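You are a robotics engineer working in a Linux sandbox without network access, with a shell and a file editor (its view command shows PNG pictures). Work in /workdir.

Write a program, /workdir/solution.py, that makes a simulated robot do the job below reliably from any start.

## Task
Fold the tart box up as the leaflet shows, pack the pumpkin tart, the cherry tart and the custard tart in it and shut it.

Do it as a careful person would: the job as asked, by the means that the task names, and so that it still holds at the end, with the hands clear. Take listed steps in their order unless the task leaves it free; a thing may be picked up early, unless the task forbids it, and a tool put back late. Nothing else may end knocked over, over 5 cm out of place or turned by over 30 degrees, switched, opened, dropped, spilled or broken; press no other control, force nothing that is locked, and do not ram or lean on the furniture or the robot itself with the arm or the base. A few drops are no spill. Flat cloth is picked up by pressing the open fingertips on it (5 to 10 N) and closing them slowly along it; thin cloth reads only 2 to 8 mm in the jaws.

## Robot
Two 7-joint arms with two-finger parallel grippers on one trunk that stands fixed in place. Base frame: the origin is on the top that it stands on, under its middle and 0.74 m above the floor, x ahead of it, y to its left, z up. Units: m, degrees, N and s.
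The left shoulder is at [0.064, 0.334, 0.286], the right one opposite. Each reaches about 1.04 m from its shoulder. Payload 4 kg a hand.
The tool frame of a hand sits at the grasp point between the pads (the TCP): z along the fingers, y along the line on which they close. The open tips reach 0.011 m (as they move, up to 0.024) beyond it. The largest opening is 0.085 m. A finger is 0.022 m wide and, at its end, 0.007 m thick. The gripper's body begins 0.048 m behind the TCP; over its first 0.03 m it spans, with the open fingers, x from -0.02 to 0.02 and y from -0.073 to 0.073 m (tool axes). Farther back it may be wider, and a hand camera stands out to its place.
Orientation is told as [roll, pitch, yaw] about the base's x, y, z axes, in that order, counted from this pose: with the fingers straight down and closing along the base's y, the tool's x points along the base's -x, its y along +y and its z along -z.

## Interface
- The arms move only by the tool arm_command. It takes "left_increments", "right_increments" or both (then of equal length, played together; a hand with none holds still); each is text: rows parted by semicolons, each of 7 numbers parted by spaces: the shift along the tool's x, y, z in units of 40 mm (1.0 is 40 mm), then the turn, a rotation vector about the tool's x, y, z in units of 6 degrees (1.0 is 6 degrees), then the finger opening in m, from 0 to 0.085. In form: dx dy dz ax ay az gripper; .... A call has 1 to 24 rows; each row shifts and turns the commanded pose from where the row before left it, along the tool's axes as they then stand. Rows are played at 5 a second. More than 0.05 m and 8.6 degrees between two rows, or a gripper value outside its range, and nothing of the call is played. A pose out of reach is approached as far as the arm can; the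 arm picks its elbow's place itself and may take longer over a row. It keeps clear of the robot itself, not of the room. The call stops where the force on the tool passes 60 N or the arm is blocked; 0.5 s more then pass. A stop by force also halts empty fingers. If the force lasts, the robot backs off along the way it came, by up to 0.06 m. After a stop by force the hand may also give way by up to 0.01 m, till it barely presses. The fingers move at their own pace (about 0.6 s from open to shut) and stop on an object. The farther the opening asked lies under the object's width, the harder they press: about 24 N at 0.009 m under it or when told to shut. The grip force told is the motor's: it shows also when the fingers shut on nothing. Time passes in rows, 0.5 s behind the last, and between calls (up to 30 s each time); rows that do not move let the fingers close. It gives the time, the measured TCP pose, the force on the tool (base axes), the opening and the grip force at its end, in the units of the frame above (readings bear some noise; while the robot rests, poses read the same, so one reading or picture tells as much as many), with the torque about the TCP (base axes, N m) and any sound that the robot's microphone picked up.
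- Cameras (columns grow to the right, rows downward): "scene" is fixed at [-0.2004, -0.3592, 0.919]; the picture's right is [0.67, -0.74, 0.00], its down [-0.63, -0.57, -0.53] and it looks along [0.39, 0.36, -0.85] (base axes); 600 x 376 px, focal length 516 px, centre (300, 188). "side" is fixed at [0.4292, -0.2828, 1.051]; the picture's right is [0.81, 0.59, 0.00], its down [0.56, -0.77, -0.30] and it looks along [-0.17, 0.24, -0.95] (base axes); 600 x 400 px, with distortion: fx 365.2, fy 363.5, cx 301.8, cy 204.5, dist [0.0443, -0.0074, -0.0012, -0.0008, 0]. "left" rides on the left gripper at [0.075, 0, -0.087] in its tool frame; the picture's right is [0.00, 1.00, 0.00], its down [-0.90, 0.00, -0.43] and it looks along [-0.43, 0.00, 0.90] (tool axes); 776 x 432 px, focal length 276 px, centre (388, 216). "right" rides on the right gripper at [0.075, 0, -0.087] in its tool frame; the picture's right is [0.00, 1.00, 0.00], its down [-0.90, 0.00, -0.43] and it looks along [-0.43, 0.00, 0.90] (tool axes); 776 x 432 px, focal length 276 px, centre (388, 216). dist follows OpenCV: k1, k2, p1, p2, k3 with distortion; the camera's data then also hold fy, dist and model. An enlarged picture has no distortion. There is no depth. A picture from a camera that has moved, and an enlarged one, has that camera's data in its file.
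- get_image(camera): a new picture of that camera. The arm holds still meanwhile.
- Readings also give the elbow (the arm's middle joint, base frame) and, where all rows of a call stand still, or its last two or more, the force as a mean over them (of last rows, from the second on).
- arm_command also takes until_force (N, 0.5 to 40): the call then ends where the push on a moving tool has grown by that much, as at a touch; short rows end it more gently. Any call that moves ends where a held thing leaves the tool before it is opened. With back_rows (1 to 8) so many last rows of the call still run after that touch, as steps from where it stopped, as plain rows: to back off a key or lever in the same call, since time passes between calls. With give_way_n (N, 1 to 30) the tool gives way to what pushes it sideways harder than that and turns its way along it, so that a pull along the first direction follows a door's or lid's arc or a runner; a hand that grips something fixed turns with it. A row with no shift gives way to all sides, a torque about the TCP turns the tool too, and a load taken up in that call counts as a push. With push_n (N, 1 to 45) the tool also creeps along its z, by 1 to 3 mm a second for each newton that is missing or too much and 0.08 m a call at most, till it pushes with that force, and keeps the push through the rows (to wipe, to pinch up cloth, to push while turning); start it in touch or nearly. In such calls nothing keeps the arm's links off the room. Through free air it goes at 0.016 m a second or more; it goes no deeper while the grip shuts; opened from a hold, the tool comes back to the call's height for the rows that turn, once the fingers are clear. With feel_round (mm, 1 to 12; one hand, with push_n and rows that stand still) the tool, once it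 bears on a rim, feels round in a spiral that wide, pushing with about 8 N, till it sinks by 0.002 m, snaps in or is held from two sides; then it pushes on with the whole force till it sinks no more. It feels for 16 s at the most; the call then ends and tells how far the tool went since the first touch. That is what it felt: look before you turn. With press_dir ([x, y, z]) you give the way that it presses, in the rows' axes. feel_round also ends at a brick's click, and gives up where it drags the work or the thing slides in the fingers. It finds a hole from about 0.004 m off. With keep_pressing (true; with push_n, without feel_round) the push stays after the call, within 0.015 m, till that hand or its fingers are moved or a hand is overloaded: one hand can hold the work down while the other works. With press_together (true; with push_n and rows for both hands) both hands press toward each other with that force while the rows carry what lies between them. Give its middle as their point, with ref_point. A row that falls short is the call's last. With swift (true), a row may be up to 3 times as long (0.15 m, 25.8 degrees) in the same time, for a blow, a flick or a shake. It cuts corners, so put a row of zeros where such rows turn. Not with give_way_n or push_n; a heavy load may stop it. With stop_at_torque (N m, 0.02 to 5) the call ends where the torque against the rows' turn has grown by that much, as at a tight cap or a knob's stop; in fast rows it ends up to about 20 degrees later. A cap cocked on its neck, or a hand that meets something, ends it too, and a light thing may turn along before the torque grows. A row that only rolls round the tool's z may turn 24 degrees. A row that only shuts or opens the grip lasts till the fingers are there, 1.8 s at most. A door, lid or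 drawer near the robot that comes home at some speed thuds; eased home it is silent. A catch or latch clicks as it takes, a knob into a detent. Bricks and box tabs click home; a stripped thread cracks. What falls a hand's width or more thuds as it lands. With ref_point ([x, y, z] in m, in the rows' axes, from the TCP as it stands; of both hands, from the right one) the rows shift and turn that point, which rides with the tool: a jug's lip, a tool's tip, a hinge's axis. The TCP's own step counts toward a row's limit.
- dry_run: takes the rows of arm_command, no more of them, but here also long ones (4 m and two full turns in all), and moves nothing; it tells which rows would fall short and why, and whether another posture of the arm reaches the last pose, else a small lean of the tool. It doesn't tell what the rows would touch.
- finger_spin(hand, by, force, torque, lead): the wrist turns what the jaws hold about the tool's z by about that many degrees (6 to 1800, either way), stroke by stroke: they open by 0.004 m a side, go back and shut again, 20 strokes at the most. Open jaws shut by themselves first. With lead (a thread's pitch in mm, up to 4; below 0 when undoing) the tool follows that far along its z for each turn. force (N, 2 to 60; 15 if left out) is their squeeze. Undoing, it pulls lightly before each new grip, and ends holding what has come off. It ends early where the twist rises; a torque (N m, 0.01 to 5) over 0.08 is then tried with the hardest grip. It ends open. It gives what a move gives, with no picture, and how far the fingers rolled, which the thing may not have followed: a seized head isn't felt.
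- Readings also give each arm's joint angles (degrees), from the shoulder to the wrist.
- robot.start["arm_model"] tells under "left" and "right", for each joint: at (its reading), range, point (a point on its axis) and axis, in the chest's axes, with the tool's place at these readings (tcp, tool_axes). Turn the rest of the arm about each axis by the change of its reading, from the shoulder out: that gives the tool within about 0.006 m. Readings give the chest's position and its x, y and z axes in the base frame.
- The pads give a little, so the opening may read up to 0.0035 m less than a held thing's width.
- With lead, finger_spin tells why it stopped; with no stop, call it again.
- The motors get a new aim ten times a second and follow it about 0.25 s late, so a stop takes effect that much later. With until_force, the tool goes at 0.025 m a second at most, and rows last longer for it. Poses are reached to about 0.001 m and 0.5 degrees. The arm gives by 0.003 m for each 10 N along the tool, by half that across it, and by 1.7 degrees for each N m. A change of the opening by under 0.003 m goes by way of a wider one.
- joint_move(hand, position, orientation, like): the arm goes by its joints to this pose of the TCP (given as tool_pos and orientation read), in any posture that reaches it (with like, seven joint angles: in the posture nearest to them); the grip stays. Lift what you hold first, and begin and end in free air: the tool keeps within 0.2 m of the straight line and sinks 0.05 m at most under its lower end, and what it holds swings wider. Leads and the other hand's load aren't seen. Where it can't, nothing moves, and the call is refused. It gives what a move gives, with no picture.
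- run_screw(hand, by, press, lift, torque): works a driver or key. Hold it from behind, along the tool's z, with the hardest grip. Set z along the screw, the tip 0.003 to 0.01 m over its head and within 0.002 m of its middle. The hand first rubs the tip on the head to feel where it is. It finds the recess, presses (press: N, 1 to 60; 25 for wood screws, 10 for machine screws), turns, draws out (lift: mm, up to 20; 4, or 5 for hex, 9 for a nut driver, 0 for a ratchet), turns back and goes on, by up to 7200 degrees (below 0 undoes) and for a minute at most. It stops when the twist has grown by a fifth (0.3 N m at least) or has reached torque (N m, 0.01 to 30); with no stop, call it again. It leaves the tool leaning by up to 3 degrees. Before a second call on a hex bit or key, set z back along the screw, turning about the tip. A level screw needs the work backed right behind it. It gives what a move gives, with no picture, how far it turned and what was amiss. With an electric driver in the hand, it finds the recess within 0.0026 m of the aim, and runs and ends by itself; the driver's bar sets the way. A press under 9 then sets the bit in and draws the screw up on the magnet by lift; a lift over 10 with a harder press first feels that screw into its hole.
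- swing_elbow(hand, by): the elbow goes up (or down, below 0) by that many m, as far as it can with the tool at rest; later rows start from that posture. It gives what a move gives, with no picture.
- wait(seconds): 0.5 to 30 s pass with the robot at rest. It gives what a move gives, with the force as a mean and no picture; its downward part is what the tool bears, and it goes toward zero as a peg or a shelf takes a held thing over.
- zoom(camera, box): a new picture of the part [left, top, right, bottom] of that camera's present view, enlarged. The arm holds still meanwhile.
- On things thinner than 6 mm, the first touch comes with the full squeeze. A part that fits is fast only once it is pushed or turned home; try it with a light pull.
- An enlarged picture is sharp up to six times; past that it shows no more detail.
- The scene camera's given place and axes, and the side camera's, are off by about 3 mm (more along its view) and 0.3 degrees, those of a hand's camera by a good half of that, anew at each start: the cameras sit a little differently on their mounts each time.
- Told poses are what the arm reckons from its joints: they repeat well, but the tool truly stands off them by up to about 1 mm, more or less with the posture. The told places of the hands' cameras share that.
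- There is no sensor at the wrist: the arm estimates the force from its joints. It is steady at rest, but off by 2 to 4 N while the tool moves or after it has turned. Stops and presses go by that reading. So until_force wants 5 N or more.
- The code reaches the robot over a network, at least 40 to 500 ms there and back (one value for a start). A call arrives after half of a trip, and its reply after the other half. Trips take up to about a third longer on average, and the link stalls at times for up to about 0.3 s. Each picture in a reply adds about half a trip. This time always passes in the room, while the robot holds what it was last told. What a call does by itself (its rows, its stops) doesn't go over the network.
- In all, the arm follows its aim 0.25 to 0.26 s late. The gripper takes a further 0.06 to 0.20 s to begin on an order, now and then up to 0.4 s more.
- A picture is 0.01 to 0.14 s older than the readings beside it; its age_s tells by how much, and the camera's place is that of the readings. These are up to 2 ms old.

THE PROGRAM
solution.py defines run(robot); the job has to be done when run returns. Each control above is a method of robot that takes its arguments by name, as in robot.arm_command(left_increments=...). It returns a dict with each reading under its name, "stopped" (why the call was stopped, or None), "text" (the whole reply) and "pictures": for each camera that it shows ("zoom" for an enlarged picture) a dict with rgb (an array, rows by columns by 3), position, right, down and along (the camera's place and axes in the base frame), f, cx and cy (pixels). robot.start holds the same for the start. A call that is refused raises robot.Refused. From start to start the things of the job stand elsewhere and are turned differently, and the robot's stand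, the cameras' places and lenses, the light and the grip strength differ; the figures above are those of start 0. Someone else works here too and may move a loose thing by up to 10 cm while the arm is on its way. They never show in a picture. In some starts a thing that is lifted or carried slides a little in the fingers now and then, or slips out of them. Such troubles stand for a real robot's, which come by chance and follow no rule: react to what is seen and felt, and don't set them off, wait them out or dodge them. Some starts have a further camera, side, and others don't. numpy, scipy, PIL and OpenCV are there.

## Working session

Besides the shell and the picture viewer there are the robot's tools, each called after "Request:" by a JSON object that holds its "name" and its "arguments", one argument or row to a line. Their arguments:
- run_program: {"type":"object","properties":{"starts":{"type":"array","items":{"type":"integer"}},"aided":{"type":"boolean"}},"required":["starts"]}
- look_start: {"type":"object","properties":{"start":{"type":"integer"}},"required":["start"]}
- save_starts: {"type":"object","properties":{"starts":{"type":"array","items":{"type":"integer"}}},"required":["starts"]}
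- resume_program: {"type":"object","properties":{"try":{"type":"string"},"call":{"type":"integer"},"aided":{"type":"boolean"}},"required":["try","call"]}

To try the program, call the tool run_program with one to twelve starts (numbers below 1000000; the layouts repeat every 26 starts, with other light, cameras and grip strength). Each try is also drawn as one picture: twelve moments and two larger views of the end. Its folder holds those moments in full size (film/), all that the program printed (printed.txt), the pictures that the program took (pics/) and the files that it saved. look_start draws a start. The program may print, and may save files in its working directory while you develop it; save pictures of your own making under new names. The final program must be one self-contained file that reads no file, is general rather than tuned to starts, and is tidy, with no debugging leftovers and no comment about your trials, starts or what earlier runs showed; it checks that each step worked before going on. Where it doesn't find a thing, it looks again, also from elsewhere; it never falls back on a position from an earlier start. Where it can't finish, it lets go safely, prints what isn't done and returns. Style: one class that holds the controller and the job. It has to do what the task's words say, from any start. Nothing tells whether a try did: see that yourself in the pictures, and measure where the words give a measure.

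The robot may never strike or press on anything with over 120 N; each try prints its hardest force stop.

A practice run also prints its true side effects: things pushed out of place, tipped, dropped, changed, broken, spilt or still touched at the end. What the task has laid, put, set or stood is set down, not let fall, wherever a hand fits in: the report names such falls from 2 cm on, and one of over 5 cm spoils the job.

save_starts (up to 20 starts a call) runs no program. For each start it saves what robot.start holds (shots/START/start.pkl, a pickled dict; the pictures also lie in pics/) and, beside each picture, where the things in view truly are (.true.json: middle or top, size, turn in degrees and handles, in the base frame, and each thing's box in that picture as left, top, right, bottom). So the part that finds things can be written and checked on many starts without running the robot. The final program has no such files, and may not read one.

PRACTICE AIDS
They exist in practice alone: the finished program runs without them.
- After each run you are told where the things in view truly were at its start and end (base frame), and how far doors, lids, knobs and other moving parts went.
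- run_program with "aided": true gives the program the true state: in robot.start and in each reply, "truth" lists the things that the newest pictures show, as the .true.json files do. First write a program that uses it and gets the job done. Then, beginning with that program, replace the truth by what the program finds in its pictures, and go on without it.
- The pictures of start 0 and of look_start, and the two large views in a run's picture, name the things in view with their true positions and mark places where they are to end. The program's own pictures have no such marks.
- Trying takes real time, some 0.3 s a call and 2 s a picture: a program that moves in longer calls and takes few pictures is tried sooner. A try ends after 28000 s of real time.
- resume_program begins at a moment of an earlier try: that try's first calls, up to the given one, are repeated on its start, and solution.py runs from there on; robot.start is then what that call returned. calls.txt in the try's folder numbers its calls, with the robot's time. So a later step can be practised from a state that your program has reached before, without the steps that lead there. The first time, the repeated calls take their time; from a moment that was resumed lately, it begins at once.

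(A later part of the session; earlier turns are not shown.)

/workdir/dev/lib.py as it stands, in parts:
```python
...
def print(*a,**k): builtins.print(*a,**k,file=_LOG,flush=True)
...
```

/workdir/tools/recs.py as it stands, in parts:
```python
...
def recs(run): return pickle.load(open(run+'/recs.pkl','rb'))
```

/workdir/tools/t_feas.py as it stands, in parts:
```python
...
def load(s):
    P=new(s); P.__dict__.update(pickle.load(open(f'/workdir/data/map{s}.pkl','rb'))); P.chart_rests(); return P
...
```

Request:
{"name": "run_program", "arguments": {
  "starts": [78,87,88,89,90,91,92,93,97,98],
  "aided": true
}}

```text
start 78: the program ran to its end; ended at 689 s after 395 calls; force stops 0; side effects: none; picture: runs/067_start78/film.png
truly, at the start (base frame, m): tart box middle [0.212, 0.1, 0.002], turned 54.0 degrees; pumpkin tart middle [0.342, -0.288, 0.019], turned 44.0 degrees; tart box inside top [0.21, 0.101, 0.003], turned 54.0 degrees; cherry tart middle [0.283, -0.226, 0.019], turned 44.0 degrees; custard tart middle [0.223, -0.164, 0.019], turned 44.0 degrees; tart box right front ear middle [0.353, 0.128, 0.002], turned to -0.0 degrees (shut 90.0, open 0.0); tart box inner wall middle [0.329, 0.016, 0.002], turned to 0.0 degrees (shut 90.0, open 0.0); tart box wall top middle [0.31, 0.03, 0.002], turned to -0.0 degrees (shut 90.0, open 0.0); tart box front wall middle [0.291, 0.044, 0.002], turned to -0.0 degrees (shut 90.0, open 0.0); tart box right side middle [0.272, 0.186, 0.002], turned to 0.0 degrees (shut 90.0, open 0.0); tart box left front ear middle [0.231, -0.042, 0.002], turned to -0.0 degrees (shut 90.0, open 0.0); tart box right back ear middle [0.194, 0.241, 0.002], turned to 0.0 degrees (shut 90.0, open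 0.0); tart box left side middle [0.151, 0.015, 0.002], turned to 0.0 degrees (shut 90.0, open 0.0); tart box back wall middle [0.132, 0.157, 0.002], turned to -0.0 degrees (shut 90.0, open 0.0); tart board middle [0.283, -0.226, 0.005], turned 44.0 degrees; tart box left back ear middle [0.072, 0.072, 0.002], turned to 0.0 degrees (shut 90.0, open 0.0)
truly, at the end (base frame, m): tart box middle [0.324, -0.005, 0.002], turned 65.0 degrees; pumpkin tart middle [0.321, 0.042, 0.012], turned 49.0 degrees; tart box inside top [0.322, -0.004, 0.003], turned 65.0 degrees; cherry tart middle [0.286, -0.035, 0.012], turned 49.0 degrees; custard tart middle [0.35, -0.018, 0.012], turned 39.0 degrees; tart board middle [0.283, -0.226, 0.005], turned 44.0 degrees; tart box left front ear middle [0.365, -0.09, 0.022], turned to 89.5 degrees (shut 90.0, open 0.0); tart box left side middle [0.288, -0.081, 0.022], turned to 89.2 degrees (shut 90.0, open 0.0); tart box left lid wing middle [0.288, -0.077, 0.025], turned to 87.2 degrees (shut 90.0, open 0.0); tart box wall top middle [0.391, -0.037, 0.043], turned to 82.0 degrees (shut 90.0, open 0.0); tart box lid middle [0.32, -0.003, 0.04], turned to 91.3 degrees (shut 90.0, open 0.0); tart box inner wall middle [0.387, -0.035, 0.023], turned to 96.9 degrees (shut 90.0, open 0.0); tart box front wall middle [0.394, -0.038, 0.022], turned to 89.3 degrees (shut 90.0, open 0.0); tart box lid flap middle [0.382, -0.032, 0.022], turned to 98.3 degrees (shut 90.0, open 0.0); tart box right front ear middle [0.415, 0.017, 0.022], turned to 89.5 degrees (shut 90.0, open 0.0); tart box right lid wing middle [0.356, 0.068, 0.025], turned to 87.2 degrees (shut 90.0, open 0.0)
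truly, parts that move: tart box right front ear turns from 90 (shut) to 0 (open) degrees: -0 at the start, -6.7 to 150.8 on the way, 89.5 at the end; tart box inner wall turns from 90 (shut) to 0 (open) degrees: 0 at the start, 0 to 108.8 on the way, 96.9 at the end; tart box wall top turns from 90 (shut) to 0 (open) degrees: -0 at the start, -0 to 98.3 on the way, 82 at the end; tart box front wall turns from 90 (shut) to 0 (open) degrees: -0 at the start, -0 to 91.1 on the way, 89.3 at the end; tart box right side turns from 90 (shut) to 0 (open) degrees: 0 at the start, 0 to 137.6 on the way, 89.2 at the end; tart box left front ear turns from 90 (shut) to 0 (open) degrees: -0 at the start, -5.6 to 155.4 on the way, 89.5 at the end; tart box right back ear turns from 90 (shut) to 0 (open) degrees: 0 at the start, -6.7 to 162.1 on the way, 91.6 at the end; tart box left side turns from 90 (shut) to 0 (open) degrees: 0 at the start, -0.1 to 137 on the way, 89.2 at the end
the front wall: the inner wall did not go down

start 87: the program ran to its end; ended at 699 s after 361 calls; force stops 0; side effects: none; picture: runs/067_start87/film.png
truly, at the start (base frame, m): tart box middle [0.201, 0.089, 0.002], turned 67.0 degrees; pumpkin tart middle [0.236, -0.339, 0.019], turned 6.0 degrees; tart box inside top [0.2, 0.089, 0.003], turned 67.0 degrees; cherry tart middle [0.227, -0.254, 0.019], turned 6.0 degrees; custard tart middle [0.218, -0.168, 0.019], turned 6.0 degrees; tart board middle [0.227, -0.254, 0.005], turned 6.0 degrees; tart box inner wall middle [0.334, 0.031, 0.002], turned to 0.0 degrees (shut 90.0, open 0.0); tart box wall top middle [0.313, 0.04, 0.002], turned to 0.0 degrees (shut 90.0, open 0.0); tart box front wall middle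 [0.291, 0.05, 0.002], turned to -0.0 degrees (shut 90.0, open 0.0); tart box right front ear middle [0.334, 0.145, 0.002], turned to -0.0 degrees (shut 90.0, open 0.0); tart box left front ear middle [0.251, -0.046, 0.002], turned to -0.0 degrees (shut 90.0, open 0.0)
truly, at the end (base frame, m): tart box middle [0.311, -0.002, 0.002], turned -114.0 degrees; pumpkin tart middle [0.236, -0.339, 0.019], turned 6.0 degrees; tart box inside top [0.312, -0.003, 0.003], turned -114.0 degrees; cherry tart middle [0.227, -0.254, 0.019], turned 6.0 degrees; custard tart middle [0.218, -0.168, 0.019], turned 6.0 degrees; tart box lid flap middle [0.427, -0.053, 0.171], turned to 102.7 degrees (shut 90.0, open 0.0); tart box lid middle [0.424, -0.052, 0.101], turned to 25.9 degrees (shut 90.0, open 0.0); tart box left lid wing middle [0.45, 0.035, 0.107], turned to 46.9 degrees (shut 90.0, open 0.0); tart box right lid wing middle [0.379, -0.13, 0.107], turned to 46.9 degrees (shut 90.0, open 0.0); tart box back wall middle [0.393, -0.038, 0.017], turned to 48.2 degrees (shut 90.0, open 0.0); tart box right back ear middle [0.353, -0.087, 0.022], turned to 90.3 degrees (shut 90.0, open 0.0); tart box left back ear middle [0.401, 0.025, 0.022], turned to 92.9 degrees (shut 90.0, open 0.0); tart box wall top middle [0.243, 0.027, 0.043], turned to 82.8 degrees (shut 90.0, open 0.0); tart box inner wall middle [0.247, 0.026, 0.023], turned to 96.1 degrees (shut 90.0, open 0.0); tart box front wall middle [0.24, 0.028, 0.022], turned to 89.3 degrees (shut 90.0, open 0.0); tart box right front ear middle [0.22, -0.027, 0.023], turned to 89.5 degrees (shut 90.0, open 0.0)
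truly, parts that move: tart box inner wall turns from 90 (shut) to 0 (open) degrees: 0 at the start, 0 to 108.9 on the way, 96.1 at the end; tart box wall top turns from 90 (shut) to 0 (open) degrees: 0 at the start, 0 to 98.1 on the way, 82.8 at the end; tart box front wall turns from 90 (shut) to 0 (open) degrees: -0 at the start, -0.2 to 90.8 on the way, 89.3 at the end; tart box right front ear turns from 90 (shut) to 0 (open) degrees: -0 at the start, -8.7 to 156.3 on the way, 89.5 at the end; tart box left front ear turns from 90 (shut) to 0 (open) degrees: -0 at the start, -0.2 to 152.6 on the way, 89.5 at the end; tart box right side turns from 90 (shut) to 0 (open) degrees: 0 at the start, 0 to 138.5 on the way, 88.6 at the end; tart box right back ear turns from 90 (shut) to 0 (open) degrees: 0 at the start, -8.6 to 158.5 on the way, 90.3 at the end; tart box back wall turns from 90 (shut) to 0 (open) degrees: -0 at the start, -0.4 to 79.3 on the way, 48.2 at the end
the pumpkin tart: a place was out of reach
the pumpkin tart: a place was out of reach
the pumpkin tart: a place was out of reach
the pumpkin tart: a place was out of reach
the pumpkin tart: a place was out of reach
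the pumpkin tart: a place was out of reach

start 88: the program ran to its end; ended at 982 s after 547 calls; force stops 0; side effects: none; picture: runs/067_start88/film.png
truly, at the start (base frame, m): tart box middle [0.189, 0.095, 0.002], turned 94.0 degrees; pumpkin tart middle [0.211, -0.292, 0.019], turned -8.0 degrees; tart box inside top [0.188, 0.095, 0.003], turned 94.0 degrees; cherry tart middle [0.222, -0.207, 0.019], turned -8.0 degrees; custard tart middle [0.234, -0.121, 0.019], turned -8.0 degrees; tart board middle [0.222, -0.207, 0.005], turned -8.0 degrees; tart box left front ear middle [0.296, -0.002, 0.002], turned to -0.0 degrees (shut 90.0, open 0.0); tart box inner wall middle [0.334, 0.106, 0.002], turned to 0.0 degrees (shut 90.0, open 0.0); tart box wall top middle [0.31, 0.104, 0.002], turned to 0.0 degrees (shut 90.0, open 0.0); tart box front wall middle [0.286, 0.102, 0.002], turned to -0.0 degrees (shut 90.0, open 0.0); tart box left side middle [0.197, -0.01, 0.002], turned to 0.0 degrees (shut 90.0, open 0.0)
truly, at the end (base frame, m): tart box middle [0.278, 0.1, 0.002], turned 31.0 degrees; pumpkin tart middle [0.299, 0.141, 0.012], turned -16.0 degrees; tart box inside top [0.277, 0.102, 0.003], turned 31.0 degrees; cherry tart middle [0.23, 0.097, 0.012], turned -17.0 degrees; custard tart middle [0.292, 0.078, 0.012], turned -6.0 degrees; tart board middle [0.222, -0.207, 0.005], turned -8.0 degrees; tart box wall top middle [0.316, 0.037, 0.043], turned to 81.8 degrees (shut 90.0, open 0.0); tart box lid middle [0.275, 0.104, 0.04], turned to 91.6 degrees (shut 90.0, open 0.0); tart box right lid wing middle [0.345, 0.144, 0.024], turned to 87.2 degrees (shut 90.0, open 0.0); tart box right side middle [0.35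, 0.144, 0.022], turned to 89.2 degrees (shut 90.0, open 0.0); tart box inner wall middle [0.314, 0.041, 0.023], turned to 97.1 degrees (shut 90.0, open 0.0); tart box right front ear middle [0.366, 0.068, 0.022], turned to 89.5 degrees (shut 90.0, open 0.0); tart box lid flap middle [0.311, 0.046, 0.021], turned to 97.4 degrees (shut 90.0, open 0.0); tart box front wall middle [0.318, 0.035, 0.022], turned to 89.3 degrees (shut 90.0, open 0.0); tart box right back ear middle [0.292, 0.194, 0.022], turned to 90.6 degrees (shut 90.0, open 0.0); tart box back wall middle [0.238, 0.166, 0.022], turned to 90.5 degrees (shut 90.0, open 0.0)
truly, parts that move: tart box left front ear turns from 90 (shut) to 0 (open) degrees: -0 at the start, -3.9 to 150.6 on the way, 89.5 at the end; tart box inner wall turns from 90 (shut) to 0 (open) degrees: 0 at the start, 0 to 108.5 on the way, 97.1 at the end; tart box wall top turns from 90 (shut) to 0 (open) degrees: 0 at the start, 0 to 96.6 on the way, 81.8 at the end; tart box front wall turns from 90 (shut) to 0 (open) degrees: -0 at the start, -0.2 to 91 on the way, 89.3 at the end; tart box left side turns from 90 (shut) to 0 (open) degrees: 0 at the start, 0 to 136.2 on the way, 89.3 at the end; tart box right front ear turns from 90 (shut) to 0 (open) degrees: -0 at the start, -8.8 to 153.8 on the way, 89.5 at the end; tart box right side turns from 90 (shut) to 0 (open) degrees: 0 at the start, 0 to 138.5 on the way, 89.2 at the end; tart box right back ear turns from 90 (shut) to 0 (open) degrees: 0 at the start, -8.8 to 160.9 on the way, 90.6 at the end
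the front wall: the inner wall did not go down

start 89: the program ran to its end; ended at 791 s after 410 calls; force stops 0; side effects: none; picture: runs/067_start89/film.png
truly, at the start (base frame, m): tart box middle [0.2, 0.135, 0.002], turned 27.0 degrees; pumpkin tart middle [0.149, -0.149, 0.019], turned -91.0 degrees; tart box inside top [0.2, 0.136, 0.003], turned 27.0 degrees; cherry tart middle [0.235, -0.151, 0.019], turned -91.0 degrees; custard tart middle [0.321, -0.152, 0.019], turned -91.0 degrees; tart box right front ear middle [0.338, 0.094, 0.002], turned to -0.0 degrees (shut 90.0, open 0.0); tart box right side middle [0.294, 0.182, 0.002], turned to 0.0 degrees (shut 90.0, open 0.0); tart box inner wall middle [0.266, 0.006, 0.002], turned to 0.0 degrees (shut 90.0, open 0.0); tart box wall top middle [0.255, 0.027, 0.002], turned to -0.0 degrees (shut 90.0, open 0.0); tart box front wall middle [0.245, 0.048, 0.002], turned to -0.0 degrees (shut 90.0, open 0.0); tart box right back ear middle [0.25, 0.268, 0.002], turned to 0.0 degrees (shut 90.0, open 0.0); tart board middle [0.235, -0.151, 0.005], turned -91.0 degrees; tart box back wall middle [0.156, 0.221, 0.002], turned to -0.0 degrees (shut 90.0, open 0.0); tart box left front ear middle [0.152, -0.001, 0.002], turned to -0.0 degrees (shut 90.0, open 0.0); tart box left side middle [0.107, 0.087, 0.002], turned to 0.0 degrees (shut 90.0, open 0.0); tart box right lid wing middle [0.198, 0.349, 0.002], turned to 0.0 degrees (shut 90.0, open 0.0)
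truly, at the end (base frame, m): tart box middle [0.325, 0.092, 0.002], turned -179.0 degrees; pumpkin tart middle [0.283, 0.071, 0.012], turned -90.0 degrees; tart box inside top [0.325, 0.09, 0.003], turned -179.0 degrees; cherry tart middle [0.365, 0.073, 0.012], turned -90.0 degrees; custard tart middle [0.322, 0.118, 0.012], turned -58.0 degrees; tart board middle [0.235, -0.151, 0.005], turned -91.0 degrees; tart box lid middle [0.325, 0.087, 0.041], turned to 90.9 degrees (shut 90.0, open 0.0); tart box wall top middle [0.323, 0.165, 0.043], turned to 82.2 degrees (shut 90.0, open 0.0); tart box left lid wing middle [0.405, 0.091, 0.025], turned to 87.3 degrees (shut 90.0, open 0.0); tart box left side middle [0.409, 0.093, 0.022], turned to 89.9 degrees (shut 90.0, open 0.0); tart box lid flap middle [0.323, 0.154, 0.023], turned to 102.4 degrees (shut 90.0, open 0.0); tart box inner wall middle [0.323, 0.161, 0.023], turned to 96.7 degrees (shut 90.0, open 0.0); tart box left front ear middle [0.382, 0.166, 0.022], turned to 89.5 degrees (shut 90.0, open 0.0); tart box left back ear middle [0.387, 0.02, 0.022], turned to 91.9 degrees (shut 90.0, open 0.0); tart box back wall middle [0.326, 0.015, 0.022], turned to 90.7 degrees (shut 90.0, open 0.0); tart box front wall middle [0.323, 0.168, 0.022], turned to 89.3 degrees (shut 90.0, open 0.0)
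truly, parts that move: tart box right front ear turns from 90 (shut) to 0 (open) degrees: -0 at the start, -7.8 to 152.1 on the way, 89.5 at the end; tart box right side turns from 90 (shut) to 0 (open) degrees: 0 at the start, 0 to 138 on the way, 89.2 at the end; tart box inner wall turns from 90 (shut) to 0 (open) degrees: 0 at the start, 0 to 108.4 on the way, 96.7 at the end; tart box wall top turns from 90 (shut) to 0 (open) degrees: -0 at the start, -0 to 98.2 on the way, 82.2 at the end; tart box front wall turns from 90 (shut) to 0 (open) degrees: -0 at the start, -0.1 to 90.8 on the way, 89.3 at the end; tart box right back ear turns from 90 (shut) to 0 (open) degrees: 0 at the start, -7.7 to 165.6 on the way, 94.5 at the end; tart box back wall turns from 90 (shut) to 0 (open) degrees: -0 at the start, -0.7 to 90.7 on the way, 90.7 at the end; tart box left front ear turns from 90 (shut) to 0 (open) degrees: -0 at the start, -5.9 to 151.5 on the way, 89.5 at the end

start 90: the program ran to its end; ended at 705 s after 379 calls; force stops 0; side effects: none; picture: runs/067_start90/film.png
truly, at the start (base frame, m): tart box middle [0.31, 0.092, 0.002], turned 112.0 degrees; pumpkin tart middle [0.293, -0.184, 0.019], turned 94.0 degrees; tart box inside top [0.308, 0.092, 0.003], turned 112.0 degrees; cherry tart middle [0.208, -0.19, 0.019], turned 94.0 degrees; custard tart middle [0.122, -0.195, 0.019], turned 94.0 degrees; tart box left front ear middle [0.441, 0.033, 0.002], turned to -0.0 degrees (shut 90.0, open 0.0); tart box wall top middle [0.422, 0.138, 0.002], turned to -0.0 degrees (shut 90.0, open 0.0); tart box inner wall middle [0.443, 0.147, 0.002], turned to -0.0 degrees (shut 90.0, open 0.0); tart box front wall middle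 [0.4, 0.129, 0.002], turned to -0.0 degrees (shut 90.0, open 0.0); tart box left side middle [0.349, -0.005, 0.002], turned to 0.0 degrees (shut 90.0, open 0.0); tart box right front ear middle [0.362, 0.226, 0.002], turned to -0.0 degrees (shut 90.0, open 0.0); tart box right side middle [0.27, 0.189, 0.002], turned to 0.0 degrees (shut 90.0, open 0.0); tart box left back ear middle [0.26, -0.041, 0.002], turned to 0.0 degrees (shut 90.0, open 0.0); tart box back wall middle [0.22, 0.055, 0.002], turned to -0.0 degrees (shut 90.0, open 0.0); tart box right back ear middle [0.181, 0.152, 0.002], turned to 0.0 degrees (shut 90.0, open 0.0); tart board middle [0.208, -0.19, 0.005], turned 94.0 degrees
truly, at the end (base frame, m): tart box middle [0.356, 0.025, 0.002], turned 76.0 degrees; pumpkin tart middle [0.345, 0.069, 0.012], turned 89.0 degrees; tart box inside top [0.354, 0.026, 0.003], turned 76.0 degrees; cherry tart middle [0.325, -0.011, 0.012], turned 89.0 degrees; custard tart middle [0.383, 0.019, 0.012], turned 99.0 degrees; tart board middle [0.208, -0.19, 0.005], turned 94.0 degrees; tart box left side middle [0.336, -0.056, 0.022], turned to 89.2 degrees (shut 90.0, open 0.0); tart box left lid wing middle [0.334, -0.052, 0.025], turned to 87.2 degrees (shut 90.0, open 0.0); tart box wall top middle [0.427, 0.008, 0.043], turned to 79.8 degrees (shut 90.0, open 0.0); tart box lid middle [0.352, 0.027, 0.04], turned to 91.1 degrees (shut 90.0, open 0.0); tart box left front ear middle [0.413, -0.049, 0.022], turned to 89.5 degrees (shut 90.0, open 0.0); tart box inner wall middle [0.424, 0.008, 0.024], turned to 99.0 degrees (shut 90.0, open 0.0); tart box lid flap middle [0.418, 0.01, 0.022], turned to 99.7 degrees (shut 90.0, open 0.0); tart box front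 wall middle [0.431, 0.007, 0.022], turned to 89.4 degrees (shut 90.0, open 0.0); tart box right front ear middle [0.442, 0.064, 0.022], turned to 89.5 degrees (shut 90.0, open 0.0); tart box left back ear middle [0.271, -0.016, 0.022], turned to 91.7 degrees (shut 90.0, open 0.0)
truly, parts that move: tart box left front ear turns from 90 (shut) to 0 (open) degrees: -0 at the start, -3.7 to 152.6 on the way, 89.5 at the end; tart box wall top turns from 90 (shut) to 0 (open) degrees: -0 at the start, -0 to 88.5 on the way, 79.8 at the end; tart box inner wall turns from 90 (shut) to 0 (open) degrees: -0 at the start, -0 to 109.1 on the way, 99 at the end; tart box front wall turns from 90 (shut) to 0 (open) degrees: -0 at the start, -0 to 91.1 on the way, 89.4 at the end; tart box left side turns from 90 (shut) to 0 (open) degrees: 0 at the start, 0 to 136.1 on the way, 89.2 at the end; tart box right front ear turns from 90 (shut) to 0 (open) degrees: -0 at the start, -5.1 to 154.6 on the way, 89.5 at the end; tart box right side turns from 90 (shut) to 0 (open) degrees: 0 at the start, -0.1 to 136.8 on the way, 89.2 at the end; tart box left back ear turns from 90 (shut) to 0 (open) degrees: 0 at the start, -3.7 to 161.3 on the way, 91.7 at the end

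start 91: the program ran to its end; ended at 763 s after 440 calls; force stops 0; side effects: none; picture: runs/067_start91/film.png
truly, at the start (base frame, m): tart box middle [0.158, 0.158, 0.002], turned 125.0 degrees; pumpkin tart middle [0.315, -0.247, 0.019], turned 6.0 degrees; tart box inside top [0.157, 0.157, 0.003], turned 125.0 degrees; cherry tart middle [0.306, -0.161, 0.019], turned 6.0 degrees; custard tart middle [0.297, -0.076, 0.019], turned 6.0 degrees; tart box left front ear middle [0.299, 0.128, 0.002], turned to -0.0 degrees (shut 90.0, open 0.0); tart board middle [0.306, -0.161, 0.005], turned 6.0 degrees; tart box inner wall middle [0.277, 0.24, 0.002], turned to 0.0 degrees (shut 90.0, open 0.0); tart box wall top middle [0.258, 0.227, 0.002], turned to 0.0 degrees (shut 90.0, open 0.0); tart box front wall middle [0.238, 0.213, 0.002], turned to -0.0 degrees (shut 90.0, open 0.0); tart box left side middle [0.218, 0.072, 0.002], turned to 0.0 degrees (shut 90.0, open 0.0); tart box right front ear middle [0.18, 0.3, 0.002], turned to -0.0 degrees (shut 90.0, open 0.0); tart box left back ear middle [0.138, 0.017, 0.002], turned to 0.0 degrees (shut 90.0, open 0.0)
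truly, at the end (base frame, m): tart box middle [0.268, 0.116, 0.002], turned -161.0 degrees; pumpkin tart middle [0.235, 0.084, 0.012], turned -75.0 degrees; tart box inside top [0.269, 0.115, 0.003], turned -161.0 degrees; cherry tart middle [0.316, 0.111, 0.012], turned -76.0 degrees; custard tart middle [0.259, 0.143, 0.012], turned -64.0 degrees; tart board middle [0.306, -0.161, 0.005], turned 6.0 degrees; tart box lid middle [0.27, 0.112, 0.04], turned to 91.1 degrees (shut 90.0, open 0.0); tart box wall top middle [0.244, 0.186, 0.043], turned to 83.4 degrees (shut 90.0, open 0.0); tart box left lid wing middle [0.345, 0.141, 0.025], turned to 87.2 degrees (shut 90.0, open 0.0); tart box left side middle [0.348, 0.144, 0.022], turned to 89.2 degrees (shut 90.0, open 0.0); tart box left back ear middle [0.35, 0.068, 0.022], turned to 90.9 degrees (shut 90.0, open 0.0); tart box back wall middle [0.294, 0.044, 0.022], turned to 90.6 degrees (shut 90.0, open 0.0); tart box lid flap middle [0.247, 0.176, 0.022], turned to 100.2 degrees (shut 90.0, open 0.0); tart box inner wall middle [0.245, 0.182, 0.023], turned to 95.6 degrees (shut 90.0, open 0.0); tart box left front ear middle [0.299, 0.205, 0.022], turned to 89.5 degrees (shut 90.0, open 0.0); tart box front wall middle [0.243, 0.189, 0.022], turned to 89.3 degrees (shut 90.0, open 0.0)
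truly, parts that move: tart box left front ear turns from 90 (shut) to 0 (open) degrees: -0 at the start, -0.9 to 151.7 on the way, 89.5 at the end; tart box inner wall turns from 90 (shut) to 0 (open) degrees: 0 at the start, 0 to 109.2 on the way, 95.6 at the end; tart box wall top turns from 90 (shut) to 0 (open) degrees: 0 at the start, 0 to 97.8 on the way, 83.4 at the end; tart box front wall turns from 90 (shut) to 0 (open) degrees: -0 at the start, -0.2 to 90.8 on the way, 89.3 at the end; tart box left side turns from 90 (shut) to 0 (open) degrees: 0 at the start, 0 to 134.7 on the way, 89.2 at the end; tart box right front ear turns from 90 (shut) to 0 (open) degrees: -0 at the start, -8.2 to 154.8 on the way, 89.5 at the end; tart box left back ear turns from 90 (shut) to 0 (open) degrees: 0 at the start, -0.9 to 159.9 on the way, 90.9 at the end; tart box right side turns from 90 (shut) to 0 (open) degrees: 0 at the start, 0 to 138.2 on the way, 89.2 at the end
the front wall: the inner wall did not go down

start 92: the program ran to its end; ended at 816 s after 463 calls; force stops 0; side effects: none; picture: runs/067_start92/film.png
truly, at the start (base frame, m): tart box middle [0.204, 0.159, 0.002], turned 35.0 degrees; pumpkin tart middle [0.225, -0.079, 0.019], turned -171.0 degrees; tart box inside top [0.203, 0.16, 0.003], turned 35.0 degrees; cherry tart middle [0.238, -0.164, 0.019], turned -171.0 degrees; custard tart middle [0.251, -0.249, 0.019], turned -171.0 degrees; tart box right front ear middle [0.346, 0.137, 0.002], turned to -0.0 degrees (shut 90.0, open 0.0); tart box right side middle [0.29, 0.218, 0.002], turned to 0.0 degrees (shut 90.0, open 0.0); tart box wall top middle [0.273, 0.059, 0.002], turned to -0.0 degrees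 (shut 90.0, open 0.0); tart box inner wall middle [0.286, 0.04, 0.002], turned to 0.0 degrees (shut 90.0, open 0.0); tart board middle [0.238, -0.164, 0.005], turned -171.0 degrees; tart box front wall middle [0.259, 0.079, 0.002], turned to -0.0 degrees (shut 90.0, open 0.0); tart box right back ear middle [0.235, 0.298, 0.002], turned to 0.0 degrees (shut 90.0, open 0.0); tart box left front ear middle [0.174, 0.018, 0.002], turned to -0.0 degrees (shut 90.0, open 0.0); tart box back wall middle [0.149, 0.239, 0.002], turned to -0.0 degrees (shut 90.0, open 0.0)
truly, at the end (base frame, m): tart box middle [0.301, 0.148, 0.002], turned -144.0 degrees; pumpkin tart middle [0.275, 0.107, 0.012], turned -176.0 degrees; tart box inside top [0.302, 0.146, 0.003], turned -144.0 degrees; cherry tart middle [0.345, 0.155, 0.012], turned -175.0 degrees; custard tart middle [0.286, 0.169, 0.012], turned -86.0 degrees; tart board middle [0.238, -0.165, 0.005], turned -171.0 degrees; tart box lid middle [0.303, 0.144, 0.04], turned to 91.1 degrees (shut 90.0, open 0.0); tart box wall top middle [0.258, 0.207, 0.043], turned to 81.7 degrees (shut 90.0, open 0.0); tart box left lid wing middle [0.367, 0.193, 0.025], turned to 87.2 degrees (shut 90.0, open 0.0); tart box left side middle [0.369, 0.197, 0.022], turned to 89.2 degrees (shut 90.0, open 0.0); tart box left back ear middle [0.393, 0.124, 0.022], turned to 90.0 degrees (shut 90.0, open 0.0); tart box back wall middle [0.346, 0.086, 0.022], turned to 90.6 degrees (shut 90.0, open 0.0); tart box lid flap middle [0.264, 0.199, 0.022], turned to 100.9 degrees (shut 90.0, open 0.0); tart box inner wall middle [0.26, 0.204, 0.023], turned to 97.1 degrees (shut 90.0, open 0.0); tart box left front ear middle [0.305, 0.242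, 0.022], turned to 89.5 degrees (shut 90.0, open 0.0); tart box front wall middle [0.256, 0.21, 0.022], turned to 89.3 degrees (shut 90.0, open 0.0)
truly, parts that move: tart box right front ear turns from 90 (shut) to 0 (open) degrees: -0 at the start, -1.4 to 151.8 on the way, 89.5 at the end; tart box right side turns from 90 (shut) to 0 (open) degrees: 0 at the start, 0 to 134.9 on the way, 89.2 at the end; tart box wall top turns from 90 (shut) to 0 (open) degrees: -0 at the start, -0 to 93.4 on the way, 81.7 at the end; tart box inner wall turns from 90 (shut) to 0 (open) degrees: 0 at the start, 0 to 108.8 on the way, 97.1 at the end; tart box front wall turns from 90 (shut) to 0 (open) degrees: -0 at the start, -0.1 to 90.8 on the way, 89.3 at the end; tart box right back ear turns from 90 (shut) to 0 (open) degrees: 0 at the start, -1.4 to 158.7 on the way, 90 at the end; tart box left front ear turns from 90 (shut) to 0 (open) degrees: -0 at the start, -2.5 to 152.4 on the way, 89.5 at the end; tart box back wall turns from 90 (shut) to 0 (open) degrees: -0 at the start, -0.4 to 90.6 on the way, 90.6 at the end

start 93: the program ran to its end; ended at 137 s after 43 calls; force stops 0; side effects: none; picture: runs/067_start93/film.png
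truly, at the start (base frame, m): tart box middle [0.103, -0.159, 0.002], turned -91.0 degrees; pumpkin tart middle [0.185, 0.085, 0.019], turned 0.0 degrees; tart box inside top [0.104, -0.159, 0.003], turned -91.0 degrees; cherry tart middle [0.185, 0.171, 0.019], turned 0.0 degrees; custard tart middle [0.185, 0.257, 0.019], turned 0.0 degrees; tart box leaflet middle [0.55, -0.169, 0.133], turned -98.0 degrees; tart box lid flap middle [0.379, -0.166, 0.002], turned to 0.0 degrees (shut 90.0, open 0.0); tart box left lid wing middle [0.297, -0.069, 0.002], turned to 0.0 degrees (shut 90.0, open 0.0); tart box lid middle [0.292, -0.164, 0.002], turned to 0.0 degrees (shut 90.0, open 0.0); tart box right lid wing middle [0.292, -0.259, 0.002], turned to 0.0 degrees (shut 90.0, open 0.0); tart board middle [0.185, 0.171, 0.005], turned 0.0 degrees; tart box left back ear middle [0.202, -0.057, 0.002], turned to 0.0 degrees (shut 90.0, open 0.0); tart box back wall middle [0.2, -0.161, 0.002], turned to -0.0 degrees (shut 90.0, open 0.0); tart box right back ear middle [0.197, -0.266, 0.002], turned to 0.0 degrees (shut 90.0, open 0.0); tart box left side middle [0.105, -0.054, 0.002], turned to 0.0 degrees (shut 90.0, open 0.0)
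truly, at the end (base frame, m): tart box middle [0.135, -0.16, 0.002], turned -91.0 degrees; pumpkin tart middle [0.185, 0.085, 0.019], turned 0.0 degrees; tart box inside top [0.137, -0.16, 0.003], turned -91.0 degrees; cherry tart middle [0.185, 0.171, 0.019], turned 0.0 degrees; custard tart middle [0.185, 0.257, 0.019], turned 0.0 degrees; tart box leaflet middle [0.55, -0.169, 0.133], turned -98.0 degrees; tart box lid flap middle [0.412, -0.165, 0.002], turned to 0.2 degrees (shut 90.0, open 0.0); tart box lid middle [0.325, -0.163, 0.002], turned to 0.0 degrees (shut 90.0, open 0.0); tart box right lid wing middle [0.326, -0.258, 0.002], turned to 0.2 degrees (shut 90.0, open 0.0); tart box left lid wing middle [0.329, -0.068, 0.002], turned to 0.3 degrees (shut 90.0, open 0.0); tart box back wall middle [0.233, -0.161, 0.002], turned to -0.0 degrees (shut 90.0, open 0.0); tart box right back ear middle [0.23, -0.266, 0.002], turned to 0.0 degrees (shut 90.0, open 0.0); tart box left back ear middle [0.234, -0.057, 0.002], turned to 0.0 degrees (shut 90.0, open 0.0); tart box right side middle [0.133, -0.264, 0.002], turned to 0.0 degrees (shut 90.0, open 0.0); tart box left side middle [0.137, -0.055, 0.002], turned to 0.1 degrees (shut 90.0, open 0.0); tart board middle [0.185, 0.171, 0.005], turned 0.0 degrees
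truly, parts that move: tart box lid flap turns from 90 (shut) to 0 (open) degrees: 0 at the start, 0 to 0.2 on the way, 0.2 at the end; tart box left lid wing turns from 90 (shut) to 0 (open) degrees: 0 at the start, 0 to 0.3 on the way, 0.3 at the end; tart box lid turns from 90 (shut) to 0 (open) degrees: 0 at the start, 0 to 0 on the way, 0 at the end; tart box right lid wing turns from 90 (shut) to 0 (open) degrees: 0 at the start, 0 to 0.2 on the way, 0.2 at the end; tart box left back ear turns from 90 (shut) to 0 (open) degrees: 0 at the start, 0 to 0 on the way, 0 at the end; tart box back wall turns from 90 (shut) to 0 (open) degrees: -0 at the start, -0.1 to -0 on the way, -0 at the end; tart box right back ear turns from 90 (shut) to 0 (open) degrees: 0 at the start, 0 to 0 on the way, 0 at the end; tart box left side turns from 90 (shut) to 0 (open) degrees: 0 at the start, 0 to 0.1 on the way, 0.1 at the end
the left side wall: the box did not come to a place with room
the left side wall: the box did not come to a place with room
the left side wall: the box did not come to a place with room
the left side wall: the box did not come to a place with room
the left side wall: the box did not come to a place with room
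the left side wall: the box did not come to a place with room
the left side wall: the box did not come to a place with room

start 97: the program ran to its end; ended at 771 s after 426 calls; force stops 0; side effects: none; picture: runs/067_start97/film.png
truly, at the start (base frame, m): tart box middle [0.207, 0.198, 0.002], turned 148.0 degrees; pumpkin tart middle [0.465, 0.518, 0.019], turned 102.0 degrees; tart box inside top [0.206, 0.197, 0.003], turned 148.0 degrees; cherry tart middle [0.381, 0.499, 0.019], turned 102.0 degrees; custard tart middle [0.297, 0.481, 0.019], turned 102.0 degrees; tart box leaflet middle [0.416, -0.119, 0.133], turned -150.0 degrees; tart board middle [0.381, 0.499, 0.005], turned 102.0 degrees; tart box left side middle [0.296, 0.143, 0.002], turned to 0.0 degrees (shut 90.0, open 0.0); tart box left back ear middle [0.245, 0.061, 0.002], turned to 0.0 degrees (shut 90.0, open 0.0); tart box left front ear middle [0.347, 0.228, 0.002], turned to -0.0 degrees (shut 90.0, open 0.0); tart box left lid wing middle [0.187, -0.015, 0.002], turned to 0.0 degrees (shut 90.0, open 0.0); tart box inner wall middle [0.282, 0.321, 0.002], turned to 0.0 degrees (shut 90.0, open 0.0); tart box back wall middle [0.156, 0.115, 0.002], turned to -0.0 degrees (shut 90.0, open 0.0); tart box wall top middle [0.27, 0.301, 0.002], turned to -0.0 degrees (shut 90.0, open 0.0); tart box lid middle [0.108, 0.037, 0.002], turned to 0.0 degrees (shut 90.0, open 0.0); tart box front wall middle [0.258, 0.281, 0.002], turned to -0.0 degrees (shut 90.0, open 0.0)
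truly, at the end (base frame, m): tart box middle [0.375, 0.213, 0.002], turned 67.0 degrees; pumpkin tart middle [0.372, 0.26, 0.012], turned 49.0 degrees; tart box inside top [0.374, 0.214, 0.003], turned 67.0 degrees; cherry tart middle [0.339, 0.183, 0.012], turned 109.0 degrees; custard tart middle [0.4, 0.201, 0.012], turned 100.0 degrees; tart box wall top middle [0.443, 0.184, 0.043], turned to 81.9 degrees (shut 90.0, open 0.0); tart box lid middle [0.371, 0.215, 0.04], turned to 91.4 degrees (shut 90.0, open 0.0); tart box leaflet middle [0.416, -0.119, 0.133], turned -150.0 degrees; tart box inner wall middle [0.439, 0.186, 0.023], turned to 97.0 degrees (shut 90.0, open 0.0); tart box lid flap middle [0.434, 0.188, 0.022], turned to 98.6 degrees (shut 90.0, open 0.0); tart box front wall middle [0.446, 0.183, 0.022], turned to 89.3 degrees (shut 90.0, open 0.0); tart box right lid wing middle [0.405, 0.288, 0.025], turned to 87.2 degrees (shut 90.0, open 0.0); tart box right side middle [0.408, 0.291, 0.022], turned to 89.2 degrees (shut 90.0, open 0.0); tart box left front ear middle [0.42, 0.13, 0.022], turned to 89.5 degrees (shut 90.0, open 0.0); tart box left lid wing middle [0.341, 0.14, 0.025], turned to 87.2 degrees (shut 90.0, open 0.0); tart box left side middle [0.342, 0.136, 0.022], turned to 89.2 degrees (shut 90.0, open 0.0)
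truly, parts that move: tart box left side turns from 90 (shut) to 0 (open) degrees: 0 at the start, 0 to 134.9 on the way, 89.2 at the end; tart box left back ear turns from 90 (shut) to 0 (open) degrees: 0 at the start, -1.4 to 162.1 on the way, 92 at the end; tart box left front ear turns from 90 (shut) to 0 (open) degrees: -0 at the start, -1.4 to 153.4 on the way, 89.5 at the end; tart box left lid wing turns from 90 (shut) to 0 (open) degrees: 0 at the start, 0 to 93.9 on the way, 87.2 at the end; tart box inner wall turns from 90 (shut) to 0 (open) degrees: 0 at the start, 0 to 109.1 on the way, 97 at the end; tart box back wall turns from 90 (shut) to 0 (open) degrees: -0 at the start, -0.5 to 67.6 on the way, 44 at the end; tart box wall top turns from 90 (shut) to 0 (open) degrees: -0 at the start, -0.1 to 98.1 on the way, 81.9 at the end; tart box lid turns from 90 (shut) to 0 (open) degrees: 0 at the start, -0.8 to 91.4 on the way, 91.4 at the end
the custard tart: the fingers did not shut on the tart

start 98: the program ran to its end; ended at 890 s after 487 calls; force stops 0; side effects: none; picture: runs/067_start98/film.png
truly, at the start (base frame, m): tart box middle [0.114, 0.134, 0.002], turned 149.0 degrees; pumpkin tart middle [0.402, 0.364, 0.019], turned 15.0 degrees; tart box inside top [0.113, 0.133, 0.003], turned 149.0 degrees; cherry tart middle [0.38, 0.448, 0.019], turned 15.0 degrees; custard tart middle [0.359, 0.531, 0.019], turned 15.0 degrees; tart box leaflet middle [0.438, -0.094, 0.133], turned -123.0 degrees; tart board middle [0.38, 0.448, 0.005], turned 15.0 degrees; tart box left front ear middle [0.254, 0.166, 0.002], turned to -0.0 degrees (shut 90.0, open 0.0); tart box left side middle [0.204, 0.081, 0.002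], turned to 0.0 degrees (shut 90.0, open 0.0); tart box left back ear middle [0.154, -0.002, 0.002], turned to 0.0 degrees (shut 90.0, open 0.0); tart box front wall middle [0.163, 0.218, 0.002], turned to -0.0 degrees (shut 90.0, open 0.0); tart box wall top middle [0.175, 0.238, 0.002], turned to -0.0 degrees (shut 90.0, open 0.0); tart box inner wall middle [0.187, 0.258, 0.002], turned to 0.0 degrees (shut 90.0, open 0.0); tart box left lid wing middle [0.097, -0.08, 0.002], turned to 0.0 degrees (shut 90.0, open 0.0); tart box back wall middle [0.064, 0.05, 0.002], turned to -0.0 degrees (shut 90.0, open 0.0); tart box lid middle [0.017, -0.029, 0.002], turned to 0.0 degrees (shut 90.0, open 0.0)
truly, at the end (base frame, m): tart box middle [0.303, 0.191, 0.002], turned 46.0 degrees; pumpkin tart middle [0.315, 0.235, 0.012], turned -59.0 degrees; tart box inside top [0.302, 0.192, 0.003], turned 46.0 degrees; cherry tart middle [0.259, 0.175, 0.012], turned -58.0 degrees; tart box wall top middle [0.356, 0.141, 0.043], turned to 84.1 degrees (shut 90.0, open 0.0); tart box lid middle [0.3, 0.194, 0.04], turned to 91.2 degrees (shut 90.0, open 0.0); tart box inner wall middle [0.354, 0.143, 0.023], turned to 94.8 degrees (shut 90.0, open 0.0); tart box lid flap middle [0.35, 0.147, 0.022], turned to 97.7 degrees (shut 90.0, open 0.0); tart box front wall middle [0.359, 0.138, 0.022], turned to 89.3 degrees (shut 90.0, open 0.0); tart box left front ear middle [0.316, 0.098, 0.022], turned to 89.5 degrees (shut 90.0, open 0.0); tart box right front ear middle [0.397, 0.183, 0.022], turned to 89.5 degrees (shut 90.0, open 0.0); tart box left lid wing middle [0.246, 0.135, 0.025], turned to 87.2 degrees (shut 90.0, open 0.0); tart box right lid wing middle [0.357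, 0.251, 0.025], turned to 87.2 degrees (shut 90.0, open 0.0); tart box left side middle [0.245, 0.13, 0.022], turned to 89.2 degrees (shut 90.0, open 0.0); tart box right side middle [0.361, 0.252, 0.022], turned to 89.2 degrees (shut 90.0, open 0.0); tart box back wall middle [0.248, 0.244, 0.022], turned to 90.6 degrees (shut 90.0, open 0.0)
truly, parts that move: tart box left front ear turns from 90 (shut) to 0 (open) degrees: -0 at the start, -1.7 to 152.6 on the way, 89.5 at the end; tart box left side turns from 90 (shut) to 0 (open) degrees: 0 at the start, 0 to 135.1 on the way, 89.2 at the end; tart box left back ear turns from 90 (shut) to 0 (open) degrees: 0 at the start, -1.7 to 159.4 on the way, 90.8 at the end; tart box front wall turns from 90 (shut) to 0 (open) degrees: -0 at the start, -0.2 to 90.8 on the way, 89.3 at the end; tart box wall top turns from 90 (shut) to 0 (open) degrees: -0 at the start, -0 to 98.3 on the way, 84.1 at the end; tart box inner wall turns from 90 (shut) to 0 (open) degrees: 0 at the start, 0 to 108.6 on the way, 94.8 at the end; tart box left lid wing turns from 90 (shut) to 0 (open) degrees: 0 at the start, 0 to 98.1 on the way, 87.2 at the end; tart box back wall turns from 90 (shut) to 0 (open) degrees: -0 at the start, -0.3 to 90.7 on the way, 90.6 at the end
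the custard tart: stopped in row 16 (left hand): the held thing left the tool; the commanded pose is now the measured one
```

```bash
cd /workdir; python tools/brief3.py 067 | cut -c1-760; for r in 78 88 91; do grep -B5 -m1 "TROUBLE the inner" runs/067_start$r/trace.txt | head -5 | cut -c1-85; done
```

```text
== 067_start78 |13:lesiwa MV25@26 |150:frwa T: inner wall did not go down fold@179 rim=-12,inner=25@185 |185:frwa rim=-15,inner=21@189 rim=-12,inner=25@194 |282:bawa fe+=-11@306 |306:li fe+=-11@316 END t688 uns1 real 1428 elbow -0.3648
== 067_start87 |13:risiwa MV22@26 |220:lewi FAILED@251 |342:puta T: a place was out of reach move<travel<travel_alone<take_tart@343 |345:puta T: a place was out of reach move<travel<travel_alone<take_tart@346 |348:puta T: a place was out of reach move<travel<travel_alone<take_tart@349 |351:puta T: a place was out of reach move<travel<travel_alone<take_tart@352 |354:puta T: a place was out of reach move<travel<travel_alone<take_tart@355 |357:puta T: a place was out of reach move<travel<travel_alone<take_tart@358 |360:puta T: a place was out of reach move<travel<travel_alone<take_tart@361 gave up@361 END t699 uns0 real 1471 elbow -0.3618
== 067_start88 |159:frwa T: inner wall did not go down fold@182 rim=-14,inner=20@188 |188:frwa rim=-14,inner=20@192 rim=-14,inner=20@197 front=12@212 |236:lewi fe+=-14,front=12@241 fe+=-14,front=13@249 fe+=-14@253 fe+=-14@258 fe+=-15@268 FAILED@268 |268:lewi fe+=-15@271 fe+=-15@276 fe+=-16@286 FAILED@286 |286:lewi fe+=-16@295 fe+=-16@300 fe+=-16@310 FAILED@310 |310:lewi fe+=-16,fe-=-13,front=12@319 fe+=-15,fe-=-15,front=12@327 fe+=-16@336 fe+=-15@341 fe+=-16@351 FAILED@351 |351:lewi fe+=-16,fe-=-14,front=11@355 fe+=-14,fe-=-14,front=12@363 fe+=-14@370 fe+=-14@375 fe+=-16@385 |385:fl fe+=-14,fe-=-14,front=12@392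 fe+=-16,fe-=-14,front=11@400 |422:bawa fe+=-16,fe-=-14,front=11@427 fe+=-14,fe-=-13,front=12@433 fe+=-16,fe-=-12,front=11@446 |446:li fe+=-14
== 067_start89 |386:lish lid=14@410 END t790 uns3 real 1586 elbow -0.377
== 067_start90 |156:frwa front=13@187 |187:riwi fe-=-17@211 |211:lewi fe+=-16@214 fe+=-16@219 fe+=-13@229 |229:fl fe+=-11,fe-=-12@245 fe+=-11@250 fe+=-11@255 fe+=-11@266 |266:bawa fe+=-11,fe-=-12@271 fe-=-11@276 fe+=-12@289 |289:li fe+=-12,fe-=-11@307 END t705 uns1 real 1394 elbow -0.363
== 067_start91 |161:frwa T: inner wall did not go down fold@201 rim=-14,inner=27@207 |207:frwa rim=-15,inner=26@212 rim=-16,inner=25@217 |422:lish lid=16@440 END t763 uns2 real 1537 elbow -0.417
== 067_start92 |227:riwi FAILED@255 END t816 uns2 real 1563 elbow -0.4069
== 067_start93 |13:lesiwa T: box did not come to a place with room make_room<make_room@13 |15:lesiwa T: box did not come to a place with room make_room<make_room@30 |33:lesiwa T: box did not come to a place with room make_room<make_room@33 |35:lesiwa T: box did not come to a place with room make_room<make_room@35 |37:lesiwa T: box did not come to a place with room make_room<make_room@37 |39:lesiwa T: box did not come to a place with room make_room<make_room@39 |41:lesiwa T: box did not come to a place with room make_room<make_room@41 |43:lesiwa T: box did not come to a place with room make_room<make_room@43 gave up@43 END t76 uns0 real 349 elbow -0.3518
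== 067_start97 |229:riwi fe-=11@232 fe-=11@237 |248:fl rim=-11@273 |273:bawa rim=-12@289 rim=-13@294 rim=-12@299 rim=-12@312 |312:li rim=-12@315 rim=-14@324 |324:puta rim=-11@340 |340:chta rim=-11@354 |369:cuta T: fingers did not shut on tart take_tart<pack@379 END t771 uns2 real 1571 elbow -0.403
== 067_start98 |253:lewi FAILED@271 |403:cuta T: stopped in row 16 (left hand): held thing left tool; commanded pose is n@428 END t889 uns0 real 1822 elbow -0.4281
175 t314 fold r [ 10.7 -60.5  45.9] F[-3.2  2.4  6.7] g0.0 el55 q21 
176 t318 fold r [ 10.9 -67.5  43.8] F[-1.6  1.1  7.6] g40.7 el20 q-4 
177 t319 fold r [ 11.  -57.9  31.8] F[-2.2 -0.9 11.9] g44.8 el18 q-4 
178 t320 fold r [ 11.4 -61.2  18.7] F[-1.2 -0.5  9.9] g39.1 el18 q-4 
179 t322 fold r [ 11.6 -61.1  10.7] F[-1.1 -1.8 10.1] g40.3 el18 q-4 
178 t342 fold r [ -9.2 -67.8  43.7] F[0.1 0.9 7.3] g40.3 el27 q-7 
179 t344 fold r [ -9.  -58.4  31.2] F[-0.4 -1.8  9.6] g42.8 el26 q-6 
180 t347 fold r [ -9.4 -61.8  15.4] F[ 0.8 -4.   1.4] g40.3 el25 q-6 stopped in row 2
181 t348 fold r [ -9.5 -61.2  15.5] F[-1.6 -5.2  8.1] g40.0 el24 q-6 
182 t350 fold r [ -9.5 -61.5  11.5] F[-2.6 -7.4 14.2] g41.2 el24 q-6 
197 t365 fold r [  8.7 -59.7  17.2] F[-4.2 -2.3 -0.5] g36.9 el3 q3 stopped in row 2 (
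198 t366 fold r [  7.9 -59.6  18.2] F[-4.5 -0.2  0.9] g38.4 el2 q2 stopped in row 1 (
199 t367 fold r [  8.4 -62.5  18.3] F[-5.  -3.4 -1.2] g50.5 el0 q2 stopped in row 1 (
200 t369 fold r [  8.1 -61.3  18.1] F[-6.  -6.5  6.6] g39.1 el1 q2 
201 t370 fold r [  7.9 -61.6  12.5] F[-3.4 -7.8 13.1] g41.2 el1 q2 
```

```bash
cd /workdir; awk '$1>=339 && $1<=346' runs/067_start87/trace.txt | cut -c1-330 | head -4; python - <<'E'
import pickle,numpy as np
np.set_printoptions(precision=0,suppress=True,linewidth=200)
r=pickle.load(open('/workdir/runs/067_start87/recs.pkl','rb'))[-1]; x=r['views'][-1]['r']; print(r['pose'])
for h in('left','right'): print(np.array(x[h+'_joint angles']),np.array(x[h+'_tool_pos'])*1000,np.array(x[h+'_elbow'])*1000,np.array(x[h+'_orientation']))
E
grep -v look runs/067_start93/log.txt | head -9 | cut -c1-140; grep -E "true w|way|FAIL" runs/067_start88/log.txt | awk -F'[][ ]+' '$2>230 && $2<390' | sed 's/look.*|//' | cut -c1-60 | tr '\n' ';'; awk '$1>=259 && $1<=266' runs/067_start88/trace.txt | cut -c1-90;  awk '$1>=375 && $1<=383' runs/067_start88/trace.txt | cut -c1-90
```

```text
339 t645 fold r [  -0.4 -104.2   14.9] F[-2.4  3.7 -3.4] g0.0 el29 q-7 
340 t648 lift_hands<look l [ -0.5 195.7 290.1] F[ 0.4  0.8 -0.8] g0.0 el7 q7 r [   0.1 -105.   289.9] F[-4.1  2.3 -1.5] g0.0 el32 q-17 
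343 t655 travel<travel_alone r [ 23.6 -88.9 346. ] F[-1.   2.6 -1.3] g0.0 el21 q-12 right hand out of reach, approached as far as the arm can: row 6 (row 6: the arm would meet the other arm; short by 0.008 m and 5.0 degrees)
346 t660 travel<travel_alone r [ 23.9 -88.4 345.7] F[-2.5  0.3 -1.7] g0.0 el21 q-12 right hand out of reach, approached as far as the arm can: row 2 (row 2: the arm would meet the other arm; short by 0.011 m and 8.0 degrees)
[312.  -1. 246.]
[ 46.  42.   7.  44.  -5.  95. -17.] [491. -80. 314.] [259. 132. 599.] [  0.   0. 156.]
[ 68.  14. -12.  81.  16.  94.  58.] [216.  16. 370.] [ 104. -237.  694.] [  0. -16. -43.]
[13 t18] stock [ 102.8 -159.2  -91.3] board [185.4 171.3 -90. ] {'pumpkin': array([184.9,  85.1]), 'cherry': array([185.4, 171.3]), 'custard
[13 t18] plan 2 cost 1000008.2 moves 2 5s
[13 t18] plan 2 cost 1000007.8 moves 2 5s
[13 t18] STEP the left side wall
[13 t18] plan 17 cost 1000033.6 moves 7 39s
[13 t18] TROUBLE the box did not come to a place with room make_room<make_room
[15 t18] STEP the left side wall
[15 t18] shift right [  0. 230.] to [ 138.8 -159.2  -91.3]
[30 t62] plan 17 cost 1000029.8 moves 6 29s
[236 t433]    true w+=47 ;[249 t454]   way right 1 0 slack 18;[268 t480]    true w-=0 ;[268 t480] FAILED s+=88 s-=88 fe+=74 fe-=75 be+=91 be-=94 fr;[268 t480]   way right 1 0 slack 15;[286 t506]    true w-=0 ;[286 t506] FAILED s+=88 s-=88 fe+=74 fe-=75 be+=91 be-=94 fr;[286 t506]   way right 4 6 slack 16;[310 t548]    true w-=1 ;[310 t548] FAILED s+=89 s-=88 fe+=74 fe-=75 be+=91 be-=94 fr;[327 t581]   way right 4 6 slack 2;[351 t614]    true w-=1 ;[351 t614] FAILED s+=88 s-=88 fe+=73 fe-=74 be+=91 be-=94 fr;[363 t639]   way right 0 3 slack 18;[385 t669]    true w-=47 ;259 t469 raise_edge<fold r [-130.1  174.7    5.6] F[-0.7  0.8  0.3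] g0.0 el18 q-4 
260 t470 feel_down<feel_table r [-129.8  174.8   -1.4] F[-0.5  0.1  1.3] g0.0 el19 q-4 sto
261 t471 raise_edge<fold r [-123.1  175.1   -1.1] F[-15.1  -1.9   3.9] g0.0 el23 q-5 
262 t474 raise_edge<fold r [-116.2  175.6   19.8] F[-0.8 -1.5 -0.1] g0.0 el22 q-5 
263 t475 raise_edge<fold r [-123.2  174.5    1.4] F[-0.5 -1.  -0.4] g0.0 el22 q-5 
264 t477 fold r [-86.5 175.   18. ] F[ 0.5 -0.8  0.2] g0.0 el24 q-6 
265 t478 fold r [-120.6  175.1   34.6] F[ 0.7 -0.1  0. ] g0.0 el21 q-5 
266 t480 lift_hands<look l [ 52.4 175.5 173.8] F[ 0.5 -0.3 -1.1] g0.0 el36 q-20 r [-120.2 
376 t658 raise_edge<fold r [-129.8  199.9    5.9] F[ 2.7  0.9 -0.9] g0.0 el25 q-6 
377 t659 feel_down<feel_table r [-129.   200.2   -1.3] F[ 0.2 -0.7  1.7] g0.0 el26 q-6 sto
378 t660 raise_edge<fold r [-122.7  199.5   -1.2] F[-14.2  -2.5   5.1] g0.0 el29 q-7 
379 t663 raise_edge<fold r [-116.4  200.    20.1] F[-1.3 -0.9 -0.8] g0.0 el28 q-7 
380 t664 raise_edge<fold r [-123.5  200.     1. ] F[-1.4 -0.1 -0.9] g0.0 el29 q-7 
381 t666 fold r [-90.9 201.   19.1] F[-7.4 -0.2  2.5] g0.0 el29 q-7 
382 t667 fold r [-120.7  199.7   35. ] F[ 0.4 -1.  -0.1] g0.0 el28 q-7 
383 t669 lift_hands<look l [ 50.7 199.3 177.5] F[-0.2  1.  -2.3] g0.0 el16 q-11 r [-120.9 
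```

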